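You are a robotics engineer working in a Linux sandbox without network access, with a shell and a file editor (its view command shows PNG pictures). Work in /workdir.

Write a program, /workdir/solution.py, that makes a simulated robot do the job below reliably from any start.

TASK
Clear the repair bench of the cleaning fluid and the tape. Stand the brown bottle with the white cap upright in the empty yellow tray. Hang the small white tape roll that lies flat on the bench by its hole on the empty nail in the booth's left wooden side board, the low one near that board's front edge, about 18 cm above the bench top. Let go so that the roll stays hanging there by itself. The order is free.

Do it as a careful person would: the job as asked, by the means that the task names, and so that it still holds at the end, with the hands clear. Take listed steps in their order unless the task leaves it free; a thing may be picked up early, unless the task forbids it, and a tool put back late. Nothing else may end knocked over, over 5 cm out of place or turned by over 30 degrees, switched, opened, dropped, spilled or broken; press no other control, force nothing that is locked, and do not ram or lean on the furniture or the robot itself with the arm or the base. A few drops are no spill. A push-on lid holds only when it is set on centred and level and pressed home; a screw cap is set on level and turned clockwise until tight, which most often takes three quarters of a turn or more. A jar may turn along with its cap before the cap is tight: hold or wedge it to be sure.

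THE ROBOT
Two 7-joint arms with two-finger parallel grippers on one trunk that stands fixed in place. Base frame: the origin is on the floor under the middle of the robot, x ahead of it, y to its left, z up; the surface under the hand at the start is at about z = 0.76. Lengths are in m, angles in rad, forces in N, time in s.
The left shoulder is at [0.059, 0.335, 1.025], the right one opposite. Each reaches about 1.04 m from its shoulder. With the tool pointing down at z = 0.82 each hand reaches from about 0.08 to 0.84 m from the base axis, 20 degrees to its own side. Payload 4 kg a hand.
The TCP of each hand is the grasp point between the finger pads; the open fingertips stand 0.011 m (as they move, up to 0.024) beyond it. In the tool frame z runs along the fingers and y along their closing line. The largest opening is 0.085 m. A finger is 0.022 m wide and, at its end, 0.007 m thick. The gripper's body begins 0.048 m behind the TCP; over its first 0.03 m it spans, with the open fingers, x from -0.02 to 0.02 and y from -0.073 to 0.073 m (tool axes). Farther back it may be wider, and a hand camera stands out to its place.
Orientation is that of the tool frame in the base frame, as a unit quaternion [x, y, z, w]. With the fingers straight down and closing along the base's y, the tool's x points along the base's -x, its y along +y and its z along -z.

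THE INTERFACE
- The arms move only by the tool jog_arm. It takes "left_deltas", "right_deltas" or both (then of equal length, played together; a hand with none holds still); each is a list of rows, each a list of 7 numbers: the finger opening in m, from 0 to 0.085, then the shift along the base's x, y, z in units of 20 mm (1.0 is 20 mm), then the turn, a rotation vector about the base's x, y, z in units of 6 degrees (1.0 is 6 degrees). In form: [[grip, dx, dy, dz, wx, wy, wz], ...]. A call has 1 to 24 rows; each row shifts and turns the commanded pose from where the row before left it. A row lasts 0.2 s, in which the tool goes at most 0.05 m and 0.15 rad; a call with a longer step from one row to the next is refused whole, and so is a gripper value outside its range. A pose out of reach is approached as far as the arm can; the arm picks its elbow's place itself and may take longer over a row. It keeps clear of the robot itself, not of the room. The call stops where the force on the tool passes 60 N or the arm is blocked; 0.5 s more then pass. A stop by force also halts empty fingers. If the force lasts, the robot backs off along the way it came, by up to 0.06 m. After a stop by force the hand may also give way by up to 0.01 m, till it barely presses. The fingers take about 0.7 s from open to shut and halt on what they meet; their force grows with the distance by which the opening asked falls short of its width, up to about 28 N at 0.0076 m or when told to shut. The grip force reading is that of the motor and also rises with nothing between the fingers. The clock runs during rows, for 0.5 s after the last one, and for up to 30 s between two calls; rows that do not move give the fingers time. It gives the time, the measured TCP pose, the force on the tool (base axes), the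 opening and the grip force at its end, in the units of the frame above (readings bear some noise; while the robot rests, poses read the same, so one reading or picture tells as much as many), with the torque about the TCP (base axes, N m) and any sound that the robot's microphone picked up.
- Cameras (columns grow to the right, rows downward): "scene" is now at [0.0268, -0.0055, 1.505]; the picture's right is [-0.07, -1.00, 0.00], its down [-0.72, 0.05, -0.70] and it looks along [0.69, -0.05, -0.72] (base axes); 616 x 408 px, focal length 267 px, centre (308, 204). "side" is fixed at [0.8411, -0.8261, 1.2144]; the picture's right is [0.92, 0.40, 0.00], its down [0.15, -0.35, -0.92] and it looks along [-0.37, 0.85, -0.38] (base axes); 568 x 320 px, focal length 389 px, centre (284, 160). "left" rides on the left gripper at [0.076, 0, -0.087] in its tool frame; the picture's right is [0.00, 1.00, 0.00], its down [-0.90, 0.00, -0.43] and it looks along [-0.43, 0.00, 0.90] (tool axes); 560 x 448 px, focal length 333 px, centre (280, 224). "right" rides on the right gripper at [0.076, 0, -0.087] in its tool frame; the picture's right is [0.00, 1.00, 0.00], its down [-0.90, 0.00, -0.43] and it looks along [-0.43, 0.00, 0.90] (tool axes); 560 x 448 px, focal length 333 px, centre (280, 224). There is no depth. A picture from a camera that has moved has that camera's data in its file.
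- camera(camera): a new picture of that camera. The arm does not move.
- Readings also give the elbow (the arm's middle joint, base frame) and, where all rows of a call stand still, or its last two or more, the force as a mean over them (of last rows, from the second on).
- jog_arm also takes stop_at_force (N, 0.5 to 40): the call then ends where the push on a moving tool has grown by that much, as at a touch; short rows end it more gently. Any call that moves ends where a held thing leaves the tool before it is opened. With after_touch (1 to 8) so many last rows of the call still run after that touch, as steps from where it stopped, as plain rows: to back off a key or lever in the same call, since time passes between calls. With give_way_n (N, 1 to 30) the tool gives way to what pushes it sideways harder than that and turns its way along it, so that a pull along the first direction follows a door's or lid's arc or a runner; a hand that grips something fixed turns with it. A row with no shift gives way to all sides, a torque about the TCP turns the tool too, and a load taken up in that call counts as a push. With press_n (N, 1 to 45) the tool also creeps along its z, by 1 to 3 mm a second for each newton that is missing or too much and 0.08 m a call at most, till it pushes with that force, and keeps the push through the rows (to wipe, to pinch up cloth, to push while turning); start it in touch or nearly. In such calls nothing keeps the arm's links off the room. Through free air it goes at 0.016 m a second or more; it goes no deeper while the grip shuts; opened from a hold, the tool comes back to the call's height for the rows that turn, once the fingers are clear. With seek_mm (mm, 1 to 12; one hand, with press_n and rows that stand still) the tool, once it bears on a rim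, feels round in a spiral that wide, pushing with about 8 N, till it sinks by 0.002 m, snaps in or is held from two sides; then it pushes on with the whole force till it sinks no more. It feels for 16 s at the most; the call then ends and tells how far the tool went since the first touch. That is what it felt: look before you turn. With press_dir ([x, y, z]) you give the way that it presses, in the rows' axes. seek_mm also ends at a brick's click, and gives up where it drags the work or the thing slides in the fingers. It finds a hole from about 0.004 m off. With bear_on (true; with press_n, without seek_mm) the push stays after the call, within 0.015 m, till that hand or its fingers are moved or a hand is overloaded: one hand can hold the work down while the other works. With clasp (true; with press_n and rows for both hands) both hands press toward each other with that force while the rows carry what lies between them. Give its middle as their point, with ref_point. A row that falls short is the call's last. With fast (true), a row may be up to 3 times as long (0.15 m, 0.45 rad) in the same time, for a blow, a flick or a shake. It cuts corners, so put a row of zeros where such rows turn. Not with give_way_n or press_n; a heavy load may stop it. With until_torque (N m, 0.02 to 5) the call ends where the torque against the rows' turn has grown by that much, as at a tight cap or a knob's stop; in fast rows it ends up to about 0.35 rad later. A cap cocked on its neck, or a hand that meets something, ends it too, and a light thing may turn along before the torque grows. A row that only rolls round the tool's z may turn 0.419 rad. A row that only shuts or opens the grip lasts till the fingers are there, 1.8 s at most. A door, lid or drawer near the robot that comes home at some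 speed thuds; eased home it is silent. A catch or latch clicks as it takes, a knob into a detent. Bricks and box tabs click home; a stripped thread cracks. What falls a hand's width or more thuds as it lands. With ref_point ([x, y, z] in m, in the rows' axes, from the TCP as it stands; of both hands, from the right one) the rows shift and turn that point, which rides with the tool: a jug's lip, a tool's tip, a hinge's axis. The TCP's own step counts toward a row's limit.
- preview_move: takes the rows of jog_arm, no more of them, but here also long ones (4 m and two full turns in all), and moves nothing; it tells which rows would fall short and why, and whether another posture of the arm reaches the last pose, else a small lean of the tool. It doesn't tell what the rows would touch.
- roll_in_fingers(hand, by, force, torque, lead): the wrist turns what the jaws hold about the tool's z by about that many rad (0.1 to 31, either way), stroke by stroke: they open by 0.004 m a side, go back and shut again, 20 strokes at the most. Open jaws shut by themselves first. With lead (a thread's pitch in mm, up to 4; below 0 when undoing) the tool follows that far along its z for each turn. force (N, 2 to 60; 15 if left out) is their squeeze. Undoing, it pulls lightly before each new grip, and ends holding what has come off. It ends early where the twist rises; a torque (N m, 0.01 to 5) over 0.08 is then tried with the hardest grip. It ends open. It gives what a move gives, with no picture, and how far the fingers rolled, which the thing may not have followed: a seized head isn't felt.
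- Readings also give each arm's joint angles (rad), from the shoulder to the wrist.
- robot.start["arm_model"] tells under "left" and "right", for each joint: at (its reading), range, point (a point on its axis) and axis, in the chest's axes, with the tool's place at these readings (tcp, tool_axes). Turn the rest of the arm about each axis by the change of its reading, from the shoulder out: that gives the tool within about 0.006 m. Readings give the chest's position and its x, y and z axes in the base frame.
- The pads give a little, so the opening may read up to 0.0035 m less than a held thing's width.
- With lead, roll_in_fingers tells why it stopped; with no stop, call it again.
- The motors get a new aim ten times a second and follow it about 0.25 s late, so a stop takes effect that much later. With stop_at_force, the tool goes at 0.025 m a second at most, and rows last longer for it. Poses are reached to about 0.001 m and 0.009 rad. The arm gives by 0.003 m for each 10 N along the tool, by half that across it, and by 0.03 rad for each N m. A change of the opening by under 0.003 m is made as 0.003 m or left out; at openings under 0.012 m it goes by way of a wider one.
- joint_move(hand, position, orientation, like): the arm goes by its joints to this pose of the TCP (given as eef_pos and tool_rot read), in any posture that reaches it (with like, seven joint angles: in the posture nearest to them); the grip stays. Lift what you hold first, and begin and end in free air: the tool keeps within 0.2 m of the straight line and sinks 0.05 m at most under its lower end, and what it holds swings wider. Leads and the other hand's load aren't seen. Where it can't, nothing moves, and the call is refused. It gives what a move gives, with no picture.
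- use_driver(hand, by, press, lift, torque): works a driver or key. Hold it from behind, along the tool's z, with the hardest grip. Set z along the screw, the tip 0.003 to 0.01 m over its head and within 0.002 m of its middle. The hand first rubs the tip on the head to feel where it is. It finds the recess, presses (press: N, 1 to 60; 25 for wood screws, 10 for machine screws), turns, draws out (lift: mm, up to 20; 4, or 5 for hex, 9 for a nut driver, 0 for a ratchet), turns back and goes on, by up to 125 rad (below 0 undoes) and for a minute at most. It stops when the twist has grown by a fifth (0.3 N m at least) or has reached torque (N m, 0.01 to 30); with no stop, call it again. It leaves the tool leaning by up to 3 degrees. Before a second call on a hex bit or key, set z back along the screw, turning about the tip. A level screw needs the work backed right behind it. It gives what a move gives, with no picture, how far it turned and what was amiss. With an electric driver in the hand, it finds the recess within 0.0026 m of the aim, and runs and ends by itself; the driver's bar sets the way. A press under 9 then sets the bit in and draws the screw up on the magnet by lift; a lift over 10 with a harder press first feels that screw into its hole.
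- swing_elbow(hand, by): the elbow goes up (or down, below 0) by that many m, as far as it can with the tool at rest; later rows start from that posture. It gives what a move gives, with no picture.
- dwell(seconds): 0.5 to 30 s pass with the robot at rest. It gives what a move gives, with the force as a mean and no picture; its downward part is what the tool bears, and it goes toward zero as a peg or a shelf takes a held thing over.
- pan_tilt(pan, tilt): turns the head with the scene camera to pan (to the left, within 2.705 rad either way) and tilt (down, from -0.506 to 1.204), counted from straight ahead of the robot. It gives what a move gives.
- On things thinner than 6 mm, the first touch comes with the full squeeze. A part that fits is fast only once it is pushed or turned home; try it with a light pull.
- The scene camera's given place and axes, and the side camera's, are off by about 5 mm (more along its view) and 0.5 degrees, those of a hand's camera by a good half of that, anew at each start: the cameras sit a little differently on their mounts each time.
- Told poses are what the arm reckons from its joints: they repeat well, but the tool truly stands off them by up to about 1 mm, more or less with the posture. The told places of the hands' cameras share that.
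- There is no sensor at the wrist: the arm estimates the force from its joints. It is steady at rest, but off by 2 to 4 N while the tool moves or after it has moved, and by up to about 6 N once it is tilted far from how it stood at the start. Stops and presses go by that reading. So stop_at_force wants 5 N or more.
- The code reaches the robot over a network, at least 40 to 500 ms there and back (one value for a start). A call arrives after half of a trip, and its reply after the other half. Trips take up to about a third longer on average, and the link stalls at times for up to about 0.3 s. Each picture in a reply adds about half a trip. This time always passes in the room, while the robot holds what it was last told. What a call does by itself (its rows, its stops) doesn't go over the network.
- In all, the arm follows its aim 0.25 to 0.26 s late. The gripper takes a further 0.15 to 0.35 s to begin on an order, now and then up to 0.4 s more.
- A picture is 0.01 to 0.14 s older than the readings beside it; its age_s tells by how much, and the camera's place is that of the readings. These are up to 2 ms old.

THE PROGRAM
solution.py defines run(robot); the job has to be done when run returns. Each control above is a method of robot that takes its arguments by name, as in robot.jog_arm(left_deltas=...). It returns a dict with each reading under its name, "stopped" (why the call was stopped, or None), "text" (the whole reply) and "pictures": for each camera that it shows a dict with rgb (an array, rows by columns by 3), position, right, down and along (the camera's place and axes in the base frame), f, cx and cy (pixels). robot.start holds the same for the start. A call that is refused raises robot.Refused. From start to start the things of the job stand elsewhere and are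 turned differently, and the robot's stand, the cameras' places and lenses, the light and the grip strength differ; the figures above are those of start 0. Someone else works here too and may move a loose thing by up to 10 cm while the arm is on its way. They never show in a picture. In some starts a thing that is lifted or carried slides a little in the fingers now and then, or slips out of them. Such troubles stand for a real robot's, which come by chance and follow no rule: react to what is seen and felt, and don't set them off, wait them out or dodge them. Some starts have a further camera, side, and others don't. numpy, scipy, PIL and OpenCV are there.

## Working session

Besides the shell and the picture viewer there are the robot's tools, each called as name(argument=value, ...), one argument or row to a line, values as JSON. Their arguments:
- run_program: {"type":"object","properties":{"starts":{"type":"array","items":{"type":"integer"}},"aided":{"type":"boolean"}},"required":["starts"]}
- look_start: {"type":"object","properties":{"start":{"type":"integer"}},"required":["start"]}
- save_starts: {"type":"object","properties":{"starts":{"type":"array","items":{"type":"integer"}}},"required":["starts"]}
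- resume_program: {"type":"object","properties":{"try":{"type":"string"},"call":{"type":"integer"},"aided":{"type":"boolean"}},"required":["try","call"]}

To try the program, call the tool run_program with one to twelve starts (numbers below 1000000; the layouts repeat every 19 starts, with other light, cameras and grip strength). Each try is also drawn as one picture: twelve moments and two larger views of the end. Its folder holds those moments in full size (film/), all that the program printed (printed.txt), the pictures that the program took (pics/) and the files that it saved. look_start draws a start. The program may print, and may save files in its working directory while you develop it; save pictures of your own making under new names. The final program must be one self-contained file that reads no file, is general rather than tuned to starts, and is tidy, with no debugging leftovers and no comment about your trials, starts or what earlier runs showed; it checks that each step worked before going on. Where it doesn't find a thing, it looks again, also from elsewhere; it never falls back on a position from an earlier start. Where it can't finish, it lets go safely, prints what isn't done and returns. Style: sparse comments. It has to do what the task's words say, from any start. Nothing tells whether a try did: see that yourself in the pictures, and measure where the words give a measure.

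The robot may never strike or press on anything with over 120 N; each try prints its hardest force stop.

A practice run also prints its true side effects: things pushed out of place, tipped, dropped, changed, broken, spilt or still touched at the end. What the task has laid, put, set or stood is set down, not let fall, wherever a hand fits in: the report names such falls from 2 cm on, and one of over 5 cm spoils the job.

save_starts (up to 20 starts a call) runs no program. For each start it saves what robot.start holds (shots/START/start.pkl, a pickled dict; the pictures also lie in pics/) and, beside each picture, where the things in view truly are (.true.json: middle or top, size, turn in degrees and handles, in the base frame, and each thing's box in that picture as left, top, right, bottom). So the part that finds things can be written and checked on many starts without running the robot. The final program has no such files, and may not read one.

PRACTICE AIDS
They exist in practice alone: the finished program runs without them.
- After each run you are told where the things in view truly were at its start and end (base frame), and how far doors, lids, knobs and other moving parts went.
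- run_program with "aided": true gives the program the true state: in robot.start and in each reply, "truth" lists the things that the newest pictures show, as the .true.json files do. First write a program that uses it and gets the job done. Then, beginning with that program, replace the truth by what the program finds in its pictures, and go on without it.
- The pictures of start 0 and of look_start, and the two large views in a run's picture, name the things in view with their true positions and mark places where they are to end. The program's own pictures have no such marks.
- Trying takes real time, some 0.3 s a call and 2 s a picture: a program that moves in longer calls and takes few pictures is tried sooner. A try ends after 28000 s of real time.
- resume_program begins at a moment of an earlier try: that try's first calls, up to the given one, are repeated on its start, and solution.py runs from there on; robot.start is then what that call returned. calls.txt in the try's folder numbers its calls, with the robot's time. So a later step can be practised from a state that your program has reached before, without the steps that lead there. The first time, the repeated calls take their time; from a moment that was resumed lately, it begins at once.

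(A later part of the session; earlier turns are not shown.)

run_program(
  starts=[140,1084,1077,1026,1060,1037,1021,1016,1062,1046,1059,1087],
  aided=false,
)

```text
start 140: the program ran to its end; ended at 143 s after 99 calls; force stops 0; side effects: none; picture: runs/026_start140/film.png
truly, at the start (base frame, m): solvent bottle middle [0.711, -0.024, 0.818], turned 36.0 degrees; yellow parts tray top [0.524, -0.303, 0.763], turned -54.0 degrees; paper tape roll middle [0.475, -0.05, 0.767], turned -90.0 degrees; paper tape roll nail top [0.691, 0.185, 0.936], turned 0.0 degrees; charging lead middle [0.633, 0.168, 1.067]; charging lead middle [0.634, 0.186, 1.068]; broken headset band middle [0.68, 0.142, 1.064], turned -90.0 degrees; charging lead plug middle [0.631, 0.168, 0.919], turned 0.0 degrees; charging lead plug middle [0.633, 0.186, 0.922], turned 3.0 degrees; string middle [0.649, 0.198, 0.927]; earbud cord middle [0.72, 0.118, 1.117]; earbud middle [0.721, 0.117, 1.019], turned 117.0 degrees; charging lead middle [0.755, 0.129, 1.001]; charging lead middle [0.768, 0.148, 1.004]; charging lead middle [0.779, 0.119, 1.031]; charging lead middle [0.773, 0.187, 0.993]
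truly, at the end (base frame, m): solvent bottle middle [0.525, -0.305, 0.822], turned 35.0 degrees; yellow parts tray top [0.524, -0.303, 0.763], turned -54.0 degrees; paper tape roll middle [0.692, 0.185, 0.923], turned -1.0 degrees; paper tape roll nail top [0.691, 0.185, 0.936], turned 0.0 degrees; solvent bottle cap middle [0.525, -0.305, 0.873], turned 35.0 degrees; data cable middle [0.6, -0.157, 0.762]; broken headset band middle [0.68, 0.142, 1.064], turned -90.0 degrees; charging lead middle [0.633, 0.168, 1.067]; parts tray middle [0.524, -0.303, 0.77], turned -54.0 degrees; earbud middle [0.721, 0.117, 1.019], turned 117.0 degrees; earbud cord middle [0.72, 0.118, 1.117]; charging lead middle [0.634, 0.186, 1.068]; charging lead plug middle [0.631, 0.168, 0.919], turned 0.0 degrees; charging lead middle [0.755, 0.129, 1.001]; charging lead plug middle [0.633, 0.186, 0.922], turned 3.0 degrees; charging lead middle [0.779, 0.119, 1.031]
truly, parts that move: tweezer leg turns from 0 (shut) to 3 (open) degrees: -0 at the start, -0 to -0 on the way, -0 at the end; display flex connector turns from 0 (shut) to 115 (open) degrees: -0 at the start, -0 to -0 on the way, -0 at the end; battery flex connector turns from 0 (shut) to 115 (open) degrees: -0 at the start, -0 to -0 on the way, -0 at the end; soldering station dial turns from 0 (shut) to 140 (open) degrees: 0 at the start, 0 to 0 on the way, 0 at the end
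The bottle stands in the tray.
The tape roll hangs on the nail.

start 1084: the program ran to its end; ended at 146 s after 98 calls; force stops 0; side effects: none; picture: runs/026_start1084/film.png
truly, at the start (base frame, m): solvent bottle middle [0.67, 0.078, 0.818], turned -72.0 degrees; yellow parts tray top [0.717, -0.218, 0.763], turned -177.0 degrees; paper tape roll middle [0.475, 0.0, 0.767], turned -90.0 degrees; paper tape roll nail top [0.691, 0.235, 0.936], turned 0.0 degrees; charging lead middle [0.633, 0.218, 1.067]; charging lead middle [0.634, 0.236, 1.068]; charging lead plug middle [0.631, 0.218, 0.919], turned 0.0 degrees; charging lead plug middle [0.633, 0.236, 0.922], turned 3.0 degrees; broken headset band middle [0.68, 0.192, 1.064], turned -90.0 degrees; string middle [0.649, 0.248, 0.927]; earbud middle [0.721, 0.167, 1.019], turned 117.0 degrees; earbud cord middle [0.72, 0.168, 1.117]; charging lead middle [0.755, 0.179, 1.001]; solvent bottle cap middle [0.67, 0.078, 0.869], turned -72.0 degrees; charging lead middle [0.768, 0.198, 1.004]; charging lead middle [0.773, 0.237, 0.993]
truly, at the end (base frame, m): solvent bottle middle [0.716, -0.218, 0.822], turned -71.0 degrees; yellow parts tray top [0.717, -0.218, 0.763], turned -177.0 degrees; paper tape roll middle [0.692, 0.235, 0.923], turned 2.0 degrees; paper tape roll nail top [0.691, 0.235, 0.936], turned 0.0 degrees; solvent bottle cap middle [0.716, -0.218, 0.873], turned -71.0 degrees; data cable middle [0.6, -0.107, 0.762]; parts tray middle [0.717, -0.218, 0.77], turned -177.0 degrees; sim tray middle [0.663, -0.304, 0.761], turned -169.0 degrees; broken headset band middle [0.68, 0.192, 1.064], turned -90.0 degrees; earbud middle [0.721, 0.167, 1.019],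 turned 117.0 degrees; charging lead middle [0.633, 0.218, 1.067]; earbud cord middle [0.72, 0.168, 1.117]; tweezer leg middle [0.742, -0.101, 0.764], turned to -0.0 degrees (shut 0.0, open 3.0); charging lead middle [0.634, 0.236, 1.068]; tweezers middle [0.747, -0.088, 0.761], turned 68.0 degrees; speaker module middle [0.751, -0.152, 0.763], turned -155.0 degrees
truly, parts that move: soldering station dial turns from 0 (shut) to 140 (open) degrees: 0 at the start, 0 to 0 on the way, 0 at the end; tweezer leg turns from 0 (shut) to 3 (open) degrees: -0 at the start, -0 to -0 on the way, -0 at the end; display flex connector turns from 0 (shut) to 115 (open) degrees: -0 at the start, -0 to -0 on the way, -0 at the end
The bottle stands in the tray.
The tape roll hangs on the nail.

start 1077: the program ran to its end; ended at 131 s after 99 calls; force stops 0; side effects: none; picture: runs/026_start1077/film.png
truly, at the start (base frame, m): solvent bottle middle [0.668, 0.088, 0.818], turned -11.0 degrees; yellow parts tray top [0.521, -0.207, 0.763], turned -38.0 degrees; paper tape roll middle [0.475, 0.0, 0.767], turned -90.0 degrees; paper tape roll nail top [0.691, 0.235, 0.936], turned 0.0 degrees; charging lead middle [0.633, 0.218, 1.067]; charging lead middle [0.634, 0.236, 1.068]; parts tray middle [0.521, -0.207, 0.77], turned -38.0 degrees; broken headset band middle [0.68, 0.192, 1.064], turned -90.0 degrees; data cable middle [0.6, -0.107, 0.762]; earbud cord middle [0.72, 0.168, 1.117]; charging lead plug middle [0.631, 0.218, 0.919], turned 0.0 degrees; charging lead plug middle [0.633, 0.236, 0.922], turned 3.0 degrees; string middle [0.649, 0.248, 0.927]; earbud middle [0.721, 0.167, 1.019], turned 117.0 degrees; sim tray middle [0.663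, -0.304, 0.761], turned -169.0 degrees; data cable USB plug middle [0.604, -0.381, 0.764], turned -90.0 degrees
truly, at the end (base frame, m): solvent bottle middle [0.521, -0.209, 0.822], turned -8.0 degrees; yellow parts tray top [0.521, -0.207, 0.763], turned -38.0 degrees; paper tape roll middle [0.692, 0.235, 0.923], turned 180.0 degrees; paper tape roll nail top [0.691, 0.235, 0.936], turned 0.0 degrees; solvent bottle cap middle [0.521, -0.209, 0.873], turned -8.0 degrees; parts tray middle [0.521, -0.207, 0.77], turned -38.0 degrees; data cable middle [0.6, -0.107, 0.762]; broken headset band middle [0.68, 0.192, 1.064], turned -90.0 degrees; earbud middle [0.721, 0.167, 1.019], turned 117.0 degrees; charging lead middle [0.633, 0.218, 1.067]; earbud cord middle [0.72, 0.168, 1.117]; tweezer leg middle [0.742, -0.101, 0.764], turned to -0.0 degrees (shut 0.0, open 3.0); charging lead middle [0.634, 0.236, 1.068]; tweezers middle [0.747, -0.088, 0.761], turned 68.0 degrees; speaker module middle [0.751, -0.152, 0.763], turned -155.0 degrees; data cable USB plug middle [0.604, -0.381, 0.764], turned -90.0 degrees
truly, parts that move: soldering station dial turns from 0 (shut) to 140 (open) degrees: 0 at the start, 0 to 0 on the way, 0 at the end; tweezer leg turns from 0 (shut) to 3 (open) degrees: -0 at the start, -0 to -0 on the way, -0 at the end; display flex connector turns from 0 (shut) to 115 (open) degrees: -0 at the start, -0 to -0 on the way, -0 at the end
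The bottle stands in the tray.
The tape roll hangs on the nail.

start 1026: the program ran to its end; ended at 174 s after 113 calls; force stops 0; side effects: none; picture: runs/026_start1026/film.png
truly, at the start (base frame, m): solvent bottle middle [0.867, 0.122, 0.818], turned -90.0 degrees; yellow parts tray top [0.504, -0.308, 0.763], turned 128.0 degrees; paper tape roll middle [0.475, 0.0, 0.767], turned -90.0 degrees; paper tape roll nail top [0.691, 0.235, 0.936], turned 0.0 degrees; charging lead middle [0.633, 0.218, 1.067]; charging lead middle [0.634, 0.236, 1.068]; broken headset band middle [0.68, 0.192, 1.064], turned -90.0 degrees; charging lead plug middle [0.631, 0.218, 0.919], turned 0.0 degrees; charging lead plug middle [0.633, 0.236, 0.922], turned 3.0 degrees; earbud cord middle [0.72, 0.168, 1.117]; string middle [0.649, 0.248, 0.927]; earbud middle [0.721, 0.167, 1.019], turned 117.0 degrees; charging lead middle [0.755, 0.178, 1.001]; charging lead middle [0.768, 0.198, 1.004]; charging lead middle [0.779, 0.168, 1.031]; charging lead middle [0.777, 0.21, 1.003]
truly, at the end (base frame, m): solvent bottle middle [0.503, -0.31, 0.822], turned -90.0 degrees; yellow parts tray top [0.504, -0.308, 0.763], turned 128.0 degrees; paper tape roll middle [0.692, 0.235, 0.923], turned 1.0 degrees; paper tape roll nail top [0.691, 0.235, 0.936], turned 0.0 degrees; solvent bottle cap middle [0.503, -0.31, 0.873], turned -90.0 degrees; data cable middle [0.6, -0.107, 0.762]; parts tray middle [0.504, -0.308, 0.77], turned 128.0 degrees; broken headset band middle [0.68, 0.192, 1.064], turned -90.0 degrees; sim tray middle [0.663, -0.304, 0.761], turned -169.0 degrees; earbud middle [0.721, 0.167, 1.019], turned 117.0 degrees; charging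 lead middle [0.633, 0.218, 1.067]; earbud cord middle [0.72, 0.168, 1.117]; tweezer leg middle [0.742, -0.101, 0.764], turned to -0.0 degrees (shut 0.0, open 3.0); charging lead middle [0.634, 0.236, 1.068]; tweezers middle [0.747, -0.088, 0.761], turned 68.0 degrees; speaker module middle [0.751, -0.152, 0.763], turned -155.0 degrees
truly, parts that move: soldering station dial turns from 0 (shut) to 140 (open) degrees: 0 at the start, 0 to 0 on the way, 0 at the end; tweezer leg turns from 0 (shut) to 3 (open) degrees: -0 at the start, -0 to -0 on the way, -0 at the end; display flex connector turns from 0 (shut) to 115 (open) degrees: -0 at the start, -0 to -0 on the way, -0 at the end
The bottle stands in the tray.
The tape roll hangs on the nail.

start 1060: the program ran to its end; ended at 129 s after 98 calls; force stops 0; side effects: none; picture: runs/026_start1060/film.png
truly, at the start (base frame, m): solvent bottle middle [0.685, 0.07, 0.818], turned -99.0 degrees; yellow parts tray top [0.717, -0.218, 0.763], turned -177.0 degrees; paper tape roll middle [0.475, 0.0, 0.767], turned -90.0 degrees; paper tape roll nail top [0.691, 0.235, 0.936], turned 0.0 degrees; charging lead middle [0.633, 0.218, 1.067]; charging lead middle [0.634, 0.236, 1.068]; broken headset band middle [0.68, 0.192, 1.064], turned -90.0 degrees; charging lead plug middle [0.631, 0.218, 0.919], turned 0.0 degrees; charging lead plug middle [0.633, 0.236, 0.922], turned 3.0 degrees; string middle [0.649, 0.248, 0.927]; earbud cord middle [0.72, 0.168, 1.117]; earbud middle [0.721, 0.167, 1.019], turned 117.0 degrees; charging lead middle [0.755, 0.178, 1.001]; solvent bottle cap middle [0.685, 0.07, 0.869], turned -99.0 degrees; charging lead middle [0.768, 0.198, 1.004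]; charging lead middle [0.779, 0.168, 1.031]
truly, at the end (base frame, m): solvent bottle middle [0.715, -0.219, 0.822], turned -98.0 degrees; yellow parts tray top [0.717, -0.218, 0.763], turned -177.0 degrees; paper tape roll middle [0.691, 0.234, 0.923], turned -177.0 degrees; paper tape roll nail top [0.691, 0.235, 0.936], turned 0.0 degrees; solvent bottle cap middle [0.715, -0.219, 0.873], turned -98.0 degrees; data cable middle [0.6, -0.107, 0.762]; parts tray middle [0.717, -0.218, 0.77], turned -177.0 degrees; broken headset band middle [0.68, 0.192, 1.064], turned -90.0 degrees; earbud middle [0.721, 0.167, 1.019], turned 117.0 degrees; tweezer leg middle [0.742, -0.101, 0.764], turned to -0.0 degrees (shut 0.0, open 3.0); charging lead middle [0.633, 0.218, 1.067]; earbud cord middle [0.72, 0.168, 1.117]; charging lead middle [0.634, 0.236, 1.068]; tweezers middle [0.747, -0.088, 0.761], turned 68.0 degrees; speaker module middle [0.751, -0.152, 0.763], turned -155.0 degrees; data cable USB plug middle [0.604, -0.381, 0.764], turned -90.0 degrees
truly, parts that move: soldering station dial turns from 0 (shut) to 140 (open) degrees: 0 at the start, 0 to 0 on the way, 0 at the end; tweezer leg turns from 0 (shut) to 3 (open) degrees: -0 at the start, -0 to -0 on the way, -0 at the end; display flex connector turns from 0 (shut) to 115 (open) degrees: -0 at the start, -0 to -0 on the way, -0 at the end
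The bottle stands in the tray.
The tape roll hangs on the nail.

start 1037: the program ran to its end; ended at 146 s after 110 calls; force stops 0; side effects: none; picture: runs/026_start1037/film.png
truly, at the start (base frame, m): solvent bottle middle [0.701, 0.027, 0.818], turned -140.0 degrees; yellow parts tray top [0.717, -0.268, 0.763], turned -177.0 degrees; paper tape roll middle [0.475, -0.05, 0.767], turned -90.0 degrees; paper tape roll nail top [0.691, 0.185, 0.936], turned 0.0 degrees; charging lead middle [0.633, 0.168, 1.067]; charging lead middle [0.634, 0.186, 1.068]; charging lead plug middle [0.631, 0.168, 0.919], turned 0.0 degrees; charging lead plug middle [0.633, 0.186, 0.922], turned 3.0 degrees; broken headset band middle [0.68, 0.142, 1.064], turned -90.0 degrees; string middle [0.649, 0.198, 0.927]; earbud middle [0.721, 0.117, 1.019], turned 117.0 degrees; earbud cord middle [0.72, 0.118, 1.117]; charging lead middle [0.755, 0.128, 1.001]; charging lead middle [0.768, 0.148, 1.004]; charging lead middle [0.773, 0.187, 0.993]; charging lead middle [0.777, 0.175, 1.001]
truly, at the end (base frame, m): solvent bottle middle [0.716, -0.27, 0.822], turned -146.0 degrees; yellow parts tray top [0.717, -0.268, 0.763], turned -177.0 degrees; paper tape roll middle [0.692, 0.185, 0.923], turned 180.0 degrees; paper tape roll nail top [0.691, 0.185, 0.936], turned 0.0 degrees; solvent bottle cap middle [0.716, -0.27, 0.873], turned -146.0 degrees; data cable middle [0.6, -0.157, 0.762]; broken headset band middle [0.68, 0.142, 1.064], turned -90.0 degrees; charging lead middle [0.633, 0.168, 1.067]; earbud middle [0.721, 0.117, 1.019], turned 117.0 degrees; earbud cord middle [0.72, 0.118, 1.117]; charging lead middle [0.634, 0.186, 1.068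]; charging lead plug middle [0.631, 0.168, 0.919], turned 0.0 degrees; charging lead middle [0.755, 0.128, 1.001]; charging lead plug middle [0.633, 0.186, 0.922], turned 3.0 degrees; charging lead middle [0.779, 0.118, 1.031]; tweezer leg middle [0.742, -0.151, 0.764], turned to -0.0 degrees (shut 0.0, open 3.0)
truly, parts that move: tweezer leg turns from 0 (shut) to 3 (open) degrees: -0 at the start, -0 to -0 on the way, -0 at the end; display flex connector turns from 0 (shut) to 115 (open) degrees: -0 at the start, -0 to -0 on the way, -0 at the end; soldering station dial turns from 0 (shut) to 140 (open) degrees: 0 at the start, 0 to 0 on the way, 0 at the end
The bottle stands in the tray.
The tape roll hangs on the nail.

start 1021: the program ran to its end; ended at 167 s after 100 calls; force stops 0; side effects: none; picture: runs/026_start1021/film.png
truly, at the start (base frame, m): solvent bottle middle [0.867, 0.122, 0.818], turned -90.0 degrees; yellow parts tray top [0.491, -0.191, 0.763], turned 38.0 degrees; paper tape roll middle [0.475, 0.0, 0.767], turned -90.0 degrees; paper tape roll nail top [0.691, 0.235, 0.936], turned 0.0 degrees; charging lead middle [0.633, 0.218, 1.067]; charging lead middle [0.634, 0.236, 1.068]; broken headset band middle [0.68, 0.192, 1.064], turned -90.0 degrees; charging lead plug middle [0.631, 0.218, 0.919], turned 0.0 degrees; charging lead plug middle [0.633, 0.236, 0.922], turned 3.0 degrees; string middle [0.649, 0.248, 0.927]; earbud middle [0.721, 0.167, 1.019], turned 117.0 degrees; earbud cord middle [0.72, 0.168, 1.117]; charging lead middle [0.755, 0.178, 1.001]; charging lead middle [0.768, 0.198, 1.004]; charging lead middle [0.773, 0.237, 0.993]; charging lead middle [0.777, 0.21, 1.003]
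truly, at the end (base frame, m): solvent bottle middle [0.491, -0.193, 0.822], turned -81.0 degrees; yellow parts tray top [0.491, -0.191, 0.763], turned 38.0 degrees; paper tape roll middle [0.692, 0.235, 0.923], turned 1.0 degrees; paper tape roll nail top [0.691, 0.235, 0.936], turned 0.0 degrees; solvent bottle cap middle [0.491, -0.193, 0.873], turned -81.0 degrees; parts tray middle [0.491, -0.191, 0.77], turned 38.0 degrees; data cable middle [0.6, -0.107, 0.762]; broken headset band middle [0.68, 0.192, 1.064], turned -90.0 degrees; earbud middle [0.721, 0.167, 1.019], turned 117.0 degrees; charging lead middle [0.633, 0.218, 1.067]; earbud cord middle [0.72, 0.168, 1.117]; tweezer leg middle [0.742, -0.101, 0.764], turned to -0.0 degrees (shut 0.0, open 3.0); charging lead middle [0.634, 0.236, 1.068]; tweezers middle [0.747, -0.088, 0.761], turned 68.0 degrees; speaker module middle [0.751, -0.152, 0.763], turned -155.0 degrees; data cable USB plug middle [0.604, -0.381, 0.764], turned -90.0 degrees
truly, parts that move: soldering station dial turns from 0 (shut) to 140 (open) degrees: 0 at the start, 0 to 0 on the way, 0 at the end; tweezer leg turns from 0 (shut) to 3 (open) degrees: -0 at the start, -0 to -0 on the way, -0 at the end; display flex connector turns from 0 (shut) to 115 (open) degrees: -0 at the start, -0 to -0 on the way, -0 at the end
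The bottle stands in the tray.
The tape roll hangs on the nail.

start 1016: the program ran to its end; ended at 129 s after 99 calls; force stops 0; side effects: none; picture: runs/026_start1016/film.png
truly, at the start (base frame, m): solvent bottle middle [0.767, 0.122, 0.818], turned -90.0 degrees; yellow parts tray top [0.575, -0.116, 0.763], turned -89.0 degrees; paper tape roll middle [0.375, 0.0, 0.767], turned -90.0 degrees; paper tape roll nail top [0.591, 0.235, 0.936], turned 0.0 degrees; charging lead middle [0.534, 0.236, 1.068]; charging lead middle [0.533, 0.218, 1.067]; charging lead plug middle [0.533, 0.236, 0.922], turned 3.0 degrees; string middle [0.549, 0.248, 0.927]; charging lead plug middle [0.531, 0.218, 0.919], turned 0.0 degrees; broken headset band middle [0.58, 0.192, 1.064], turned -90.0 degrees; earbud middle [0.621, 0.167, 1.019], turned 117.0 degrees; earbud cord middle [0.62, 0.168, 1.117]; charging lead middle [0.673, 0.237, 0.993]; charging lead middle [0.677, 0.225, 1.001]; charging lead middle [0.655, 0.178, 1.001]; charging lead middle [0.668, 0.198, 1.004]
truly, at the end (base frame, m): solvent bottle middle [0.573, -0.118, 0.822], turned -90.0 degrees; yellow parts tray top [0.575, -0.116, 0.763], turned -89.0 degrees; paper tape roll middle [0.591, 0.235, 0.923], turned -180.0 degrees; paper tape roll nail top [0.591, 0.235, 0.936], turned 0.0 degrees; solvent bottle cap middle [0.573, -0.118, 0.873], turned -90.0 degrees; data cable middle [0.5, -0.107, 0.762]; charging lead middle [0.534, 0.236, 1.068]; parts tray middle [0.575, -0.116, 0.77], turned -89.0 degrees; charging lead middle [0.533, 0.218, 1.067]; tweezer leg middle [0.642, -0.101, 0.764], turned to -0.0 degrees (shut 0.0, open 3.0); earbud middle [0.621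, 0.167, 1.019], turned 117.0 degrees; speaker module middle [0.651, -0.152, 0.763], turned -155.0 degrees; tweezers middle [0.647, -0.088, 0.761], turned 68.0 degrees; earbud cord middle [0.62, 0.168, 1.117]; broken headset band middle [0.58, 0.192, 1.064], turned -90.0 degrees; pry spatula middle [0.666, -0.149, 0.76], turned -161.0 degrees
truly, parts that move: tweezer leg turns from 0 (shut) to 3 (open) degrees: -0 at the start, -0 to -0 on the way, -0 at the end; soldering station dial turns from 0 (shut) to 140 (open) degrees: 0 at the start, 0 to 0 on the way, 0 at the end; display flex connector turns from 0 (shut) to 115 (open) degrees: -0 at the start, -0 to -0 on the way, -0 at the end
The bottle stands in the tray.
The tape roll hangs on the nail.

start 1062: the program ran to its end; ended at 132 s after 98 calls; force stops 0; side effects: none; picture: runs/026_start1062/film.png
truly, at the start (base frame, m): solvent bottle middle [0.676, 0.015, 0.818], turned 161.0 degrees; yellow parts tray top [0.667, -0.218, 0.763], turned -177.0 degrees; paper tape roll middle [0.425, 0.0, 0.767], turned -90.0 degrees; paper tape roll nail top [0.641, 0.235, 0.936], turned 0.0 degrees; charging lead middle [0.583, 0.218, 1.067]; charging lead middle [0.584, 0.236, 1.068]; broken headset band middle [0.63, 0.192, 1.064], turned -90.0 degrees; charging lead plug middle [0.581, 0.218, 0.919], turned 0.0 degrees; charging lead plug middle [0.583, 0.236, 0.922], turned 3.0 degrees; earbud cord middle [0.67, 0.168, 1.117]; string middle [0.599, 0.248, 0.927]; earbud middle [0.671, 0.167, 1.019], turned 117.0 degrees; charging lead middle [0.705, 0.178, 1.001]; charging lead middle [0.718, 0.198, 1.004]; charging lead middle [0.729, 0.168, 1.031]; charging lead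 middle [0.727, 0.21, 1.003]
truly, at the end (base frame, m): solvent bottle middle [0.665, -0.22, 0.822], turned 161.0 degrees; yellow parts tray top [0.667, -0.218, 0.763], turned -177.0 degrees; paper tape roll middle [0.642, 0.235, 0.923], turned 0.0 degrees; paper tape roll nail top [0.641, 0.235, 0.936], turned 0.0 degrees; solvent bottle cap middle [0.665, -0.22, 0.873], turned 161.0 degrees; data cable middle [0.55, -0.107, 0.762]; charging lead middle [0.584, 0.236, 1.068]; parts tray middle [0.667, -0.218, 0.77], turned -177.0 degrees; charging lead middle [0.583, 0.218, 1.067]; earbud middle [0.671, 0.167, 1.019], turned 117.0 degrees; tweezer leg middle [0.692, -0.101, 0.764], turned to -0.0 degrees (shut 0.0, open 3.0); earbud cord middle [0.67, 0.168, 1.117]; broken headset band middle [0.63, 0.192, 1.064], turned -90.0 degrees; tweezers middle [0.697, -0.088, 0.761], turned 68.0 degrees; speaker module middle [0.701, -0.152, 0.763], turned -155.0 degrees; pry spatula middle [0.716, -0.149, 0.76], turned -161.0 degrees
truly, parts that move: soldering station dial turns from 0 (shut) to 140 (open) degrees: 0 at the start, 0 to 0 on the way, 0 at the end; tweezer leg turns from 0 (shut) to 3 (open) degrees: -0 at the start, -0 to -0 on the way, -0 at the end; display flex connector turns from 0 (shut) to 115 (open) degrees: -0 at the start, -0 to -0 on the way, -0 at the end; battery flex connector turns from 0 (shut) to 115 (open) degrees: -0 at the start, -0 to -0 on the way, -0 at the end
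The bottle stands in the tray.
The tape roll hangs on the nail.

start 1046: the program ran to its end; ended at 127 s after 98 calls; force stops 0; side effects: none; picture: runs/026_start1046/film.png
truly, at the start (base frame, m): solvent bottle middle [0.67, 0.078, 0.818], turned -72.0 degrees; yellow parts tray top [0.717, -0.218, 0.763], turned -177.0 degrees; paper tape roll middle [0.475, 0.0, 0.767], turned -90.0 degrees; paper tape roll nail top [0.691, 0.235, 0.936], turned 0.0 degrees; charging lead middle [0.633, 0.218, 1.067]; charging lead middle [0.634, 0.236, 1.068]; charging lead plug middle [0.631, 0.218, 0.919], turned 0.0 degrees; broken headset band middle [0.68, 0.192, 1.064], turned -90.0 degrees; charging lead plug middle [0.633, 0.236, 0.922], turned 3.0 degrees; string middle [0.649, 0.248, 0.927]; earbud middle [0.721, 0.167, 1.019], turned 117.0 degrees; earbud cord middle [0.72, 0.168, 1.117]; charging lead middle [0.755, 0.178, 1.001]; solvent bottle cap middle [0.67, 0.078, 0.869], turned -72.0 degrees; charging lead middle [0.768, 0.198, 1.004]; charging lead middle [0.777, 0.21, 1.003]
truly, at the end (base frame, m): solvent bottle middle [0.715, -0.218, 0.822], turned -71.0 degrees; yellow parts tray top [0.717, -0.218, 0.763], turned -177.0 degrees; paper tape roll middle [0.691, 0.234, 0.923], turned 0.0 degrees; paper tape roll nail top [0.691, 0.235, 0.936], turned 0.0 degrees; solvent bottle cap middle [0.715, -0.218, 0.873], turned -71.0 degrees; data cable middle [0.6, -0.107, 0.762]; parts tray middle [0.717, -0.218, 0.77], turned -177.0 degrees; broken headset band middle [0.68, 0.192, 1.064], turned -90.0 degrees; earbud middle [0.721, 0.167, 1.019], turned 117.0 degrees; charging lead middle [0.633, 0.218, 1.067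]; earbud cord middle [0.72, 0.168, 1.117]; tweezer leg middle [0.742, -0.101, 0.764], turned to -0.0 degrees (shut 0.0, open 3.0); charging lead middle [0.634, 0.236, 1.068]; tweezers middle [0.747, -0.088, 0.761], turned 68.0 degrees; speaker module middle [0.751, -0.152, 0.763], turned -155.0 degrees; data cable USB plug middle [0.604, -0.381, 0.764], turned -90.0 degrees
truly, parts that move: soldering station dial turns from 0 (shut) to 140 (open) degrees: 0 at the start, 0 to 0 on the way, 0 at the end; tweezer leg turns from 0 (shut) to 3 (open) degrees: -0 at the start, -0 to -0 on the way, -0 at the end; display flex connector turns from 0 (shut) to 115 (open) degrees: -0 at the start, -0 to -0 on the way, -0 at the end
The bottle stands in the tray.
The tape roll hangs on the nail.

start 1059: the program ran to its end; ended at 158 s after 100 calls; force stops 0; side effects: none; picture: runs/026_start1059/film.png
truly, at the start (base frame, m): solvent bottle middle [0.867, 0.122, 0.818], turned -90.0 degrees; yellow parts tray top [0.491, -0.191, 0.763], turned 38.0 degrees; paper tape roll middle [0.475, 0.0, 0.767], turned -90.0 degrees; paper tape roll nail top [0.691, 0.235, 0.936], turned 0.0 degrees; charging lead middle [0.634, 0.236, 1.068]; charging lead middle [0.633, 0.218, 1.067]; broken headset band middle [0.68, 0.192, 1.064], turned -90.0 degrees; charging lead plug middle [0.633, 0.236, 0.922], turned 3.0 degrees; charging lead plug middle [0.631, 0.218, 0.919], turned 0.0 degrees; string middle [0.649, 0.248, 0.927]; earbud cord middle [0.72, 0.168, 1.117]; earbud middle [0.721, 0.167, 1.019], turned 117.0 degrees; charging lead middle [0.755, 0.179, 1.001]; charging lead middle [0.768, 0.198, 1.004]; charging lead middle [0.773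, 0.237, 0.993]; charging lead middle [0.777, 0.225, 1.001]
truly, at the end (base frame, m): solvent bottle middle [0.49, -0.195, 0.822], turned -85.0 degrees; yellow parts tray top [0.491, -0.191, 0.763], turned 38.0 degrees; paper tape roll middle [0.691, 0.235, 0.923], turned 180.0 degrees; paper tape roll nail top [0.691, 0.235, 0.936], turned 0.0 degrees; solvent bottle cap middle [0.49, -0.195, 0.873], turned -85.0 degrees; parts tray middle [0.491, -0.191, 0.77], turned 38.0 degrees; data cable middle [0.6, -0.107, 0.762]; broken headset band middle [0.68, 0.192, 1.064], turned -90.0 degrees; earbud middle [0.721, 0.167, 1.019], turned 117.0 degrees; sim tray middle [0.663, -0.304, 0.761], turned -169.0 degrees; charging lead middle [0.633, 0.218, 1.067]; earbud cord middle [0.72, 0.168, 1.117]; tweezer leg middle [0.742, -0.101, 0.764], turned to -0.0 degrees (shut 0.0, open 3.0); charging lead middle [0.634, 0.236, 1.068]; tweezers middle [0.747, -0.088, 0.761], turned 68.0 degrees; speaker module middle [0.751, -0.152, 0.763], turned -155.0 degrees
truly, parts that move: tweezer leg turns from 0 (shut) to 3 (open) degrees: -0 at the start, -0 to -0 on the way, -0 at the end; soldering station dial turns from 0 (shut) to 140 (open) degrees: 0 at the start, 0 to 0 on the way, 0 at the end; display flex connector turns from 0 (shut) to 115 (open) degrees: -0 at the start, -0 to -0 on the way, -0 at the end
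The bottle stands in the tray.
The tape roll hangs on the nail.

start 1087: the program ran to its end; ended at 145 s after 99 calls; force stops 0; side effects: none; picture: runs/026_start1087/film.png
truly, at the start (base frame, m): solvent bottle middle [0.68, 0.094, 0.818], turned -19.0 degrees; yellow parts tray top [0.519, -0.056, 0.763], turned -171.0 degrees; paper tape roll middle [0.475, 0.05, 0.767], turned -90.0 degrees; paper tape roll nail top [0.691, 0.285, 0.936], turned 0.0 degrees; charging lead middle [0.634, 0.286, 1.068]; charging lead middle [0.633, 0.268, 1.067]; charging lead plug middle [0.633, 0.286, 0.922], turned 3.0 degrees; charging lead plug middle [0.631, 0.268, 0.919], turned 0.0 degrees; broken headset band middle [0.68, 0.242, 1.064], turned -90.0 degrees; earbud middle [0.721, 0.217, 1.019], turned 117.0 degrees; earbud cord middle [0.72, 0.218, 1.117]; charging lead middle [0.773, 0.287, 0.993]; charging lead middle [0.777, 0.275, 1.001]; charging lead middle [0.755, 0.228, 1.001]; charging lead middle [0.768, 0.248, 1.004]; charging lead middle [0.777, 0.26, 1.003]
truly, at the end (base frame, m): solvent bottle middle [0.517, -0.057, 0.822], turned -19.0 degrees; yellow parts tray top [0.519, -0.056, 0.763], turned -171.0 degrees; paper tape roll middle [0.691, 0.285, 0.923], turned 180.0 degrees; paper tape roll nail top [0.691, 0.285, 0.936], turned 0.0 degrees; solvent bottle cap middle [0.517, -0.057, 0.873], turned -19.0 degrees; parts tray middle [0.519, -0.056, 0.77], turned -171.0 degrees; data cable middle [0.6, -0.057, 0.762]; charging lead middle [0.634, 0.286, 1.068]; data cable USB plug middle [0.604, -0.331, 0.764], turned -90.0 degrees; charging lead middle [0.633, 0.268, 1.067]; stencil pouch middle [0.719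, -0.24, 0.761], turned -179.0 degrees; speaker module middle [0.751, -0.102, 0.763], turned -155.0 degrees; soldering station middle [0.711, -0.312, 0.783], turned -90.0 degrees; tweezer leg middle [0.742, -0.051, 0.764], turned to -0.0 degrees (shut 0.0, open 3.0); tweezers middle [0.747, -0.038, 0.761], turned 68.0 degrees; pry spatula middle [0.766, -0.099, 0.76], turned -161.0 degrees
truly, parts that move: tweezer leg turns from 0 (shut) to 3 (open) degrees: -0 at the start, -0 to -0 on the way, -0 at the end; soldering station dial turns from 0 (shut) to 140 (open) degrees: 0 at the start, 0 to 0 on the way, 0 at the end; display flex connector turns from 0 (shut) to 115 (open) degrees: -0 at the start, -0 to -0 on the way, -0 at the end; battery flex connector turns from 0 (shut) to 115 (open) degrees: -0 at the start, -0 to -0 on the way, -0 at the end
The bottle stands in the tray.
The tape roll hangs on the nail.
```

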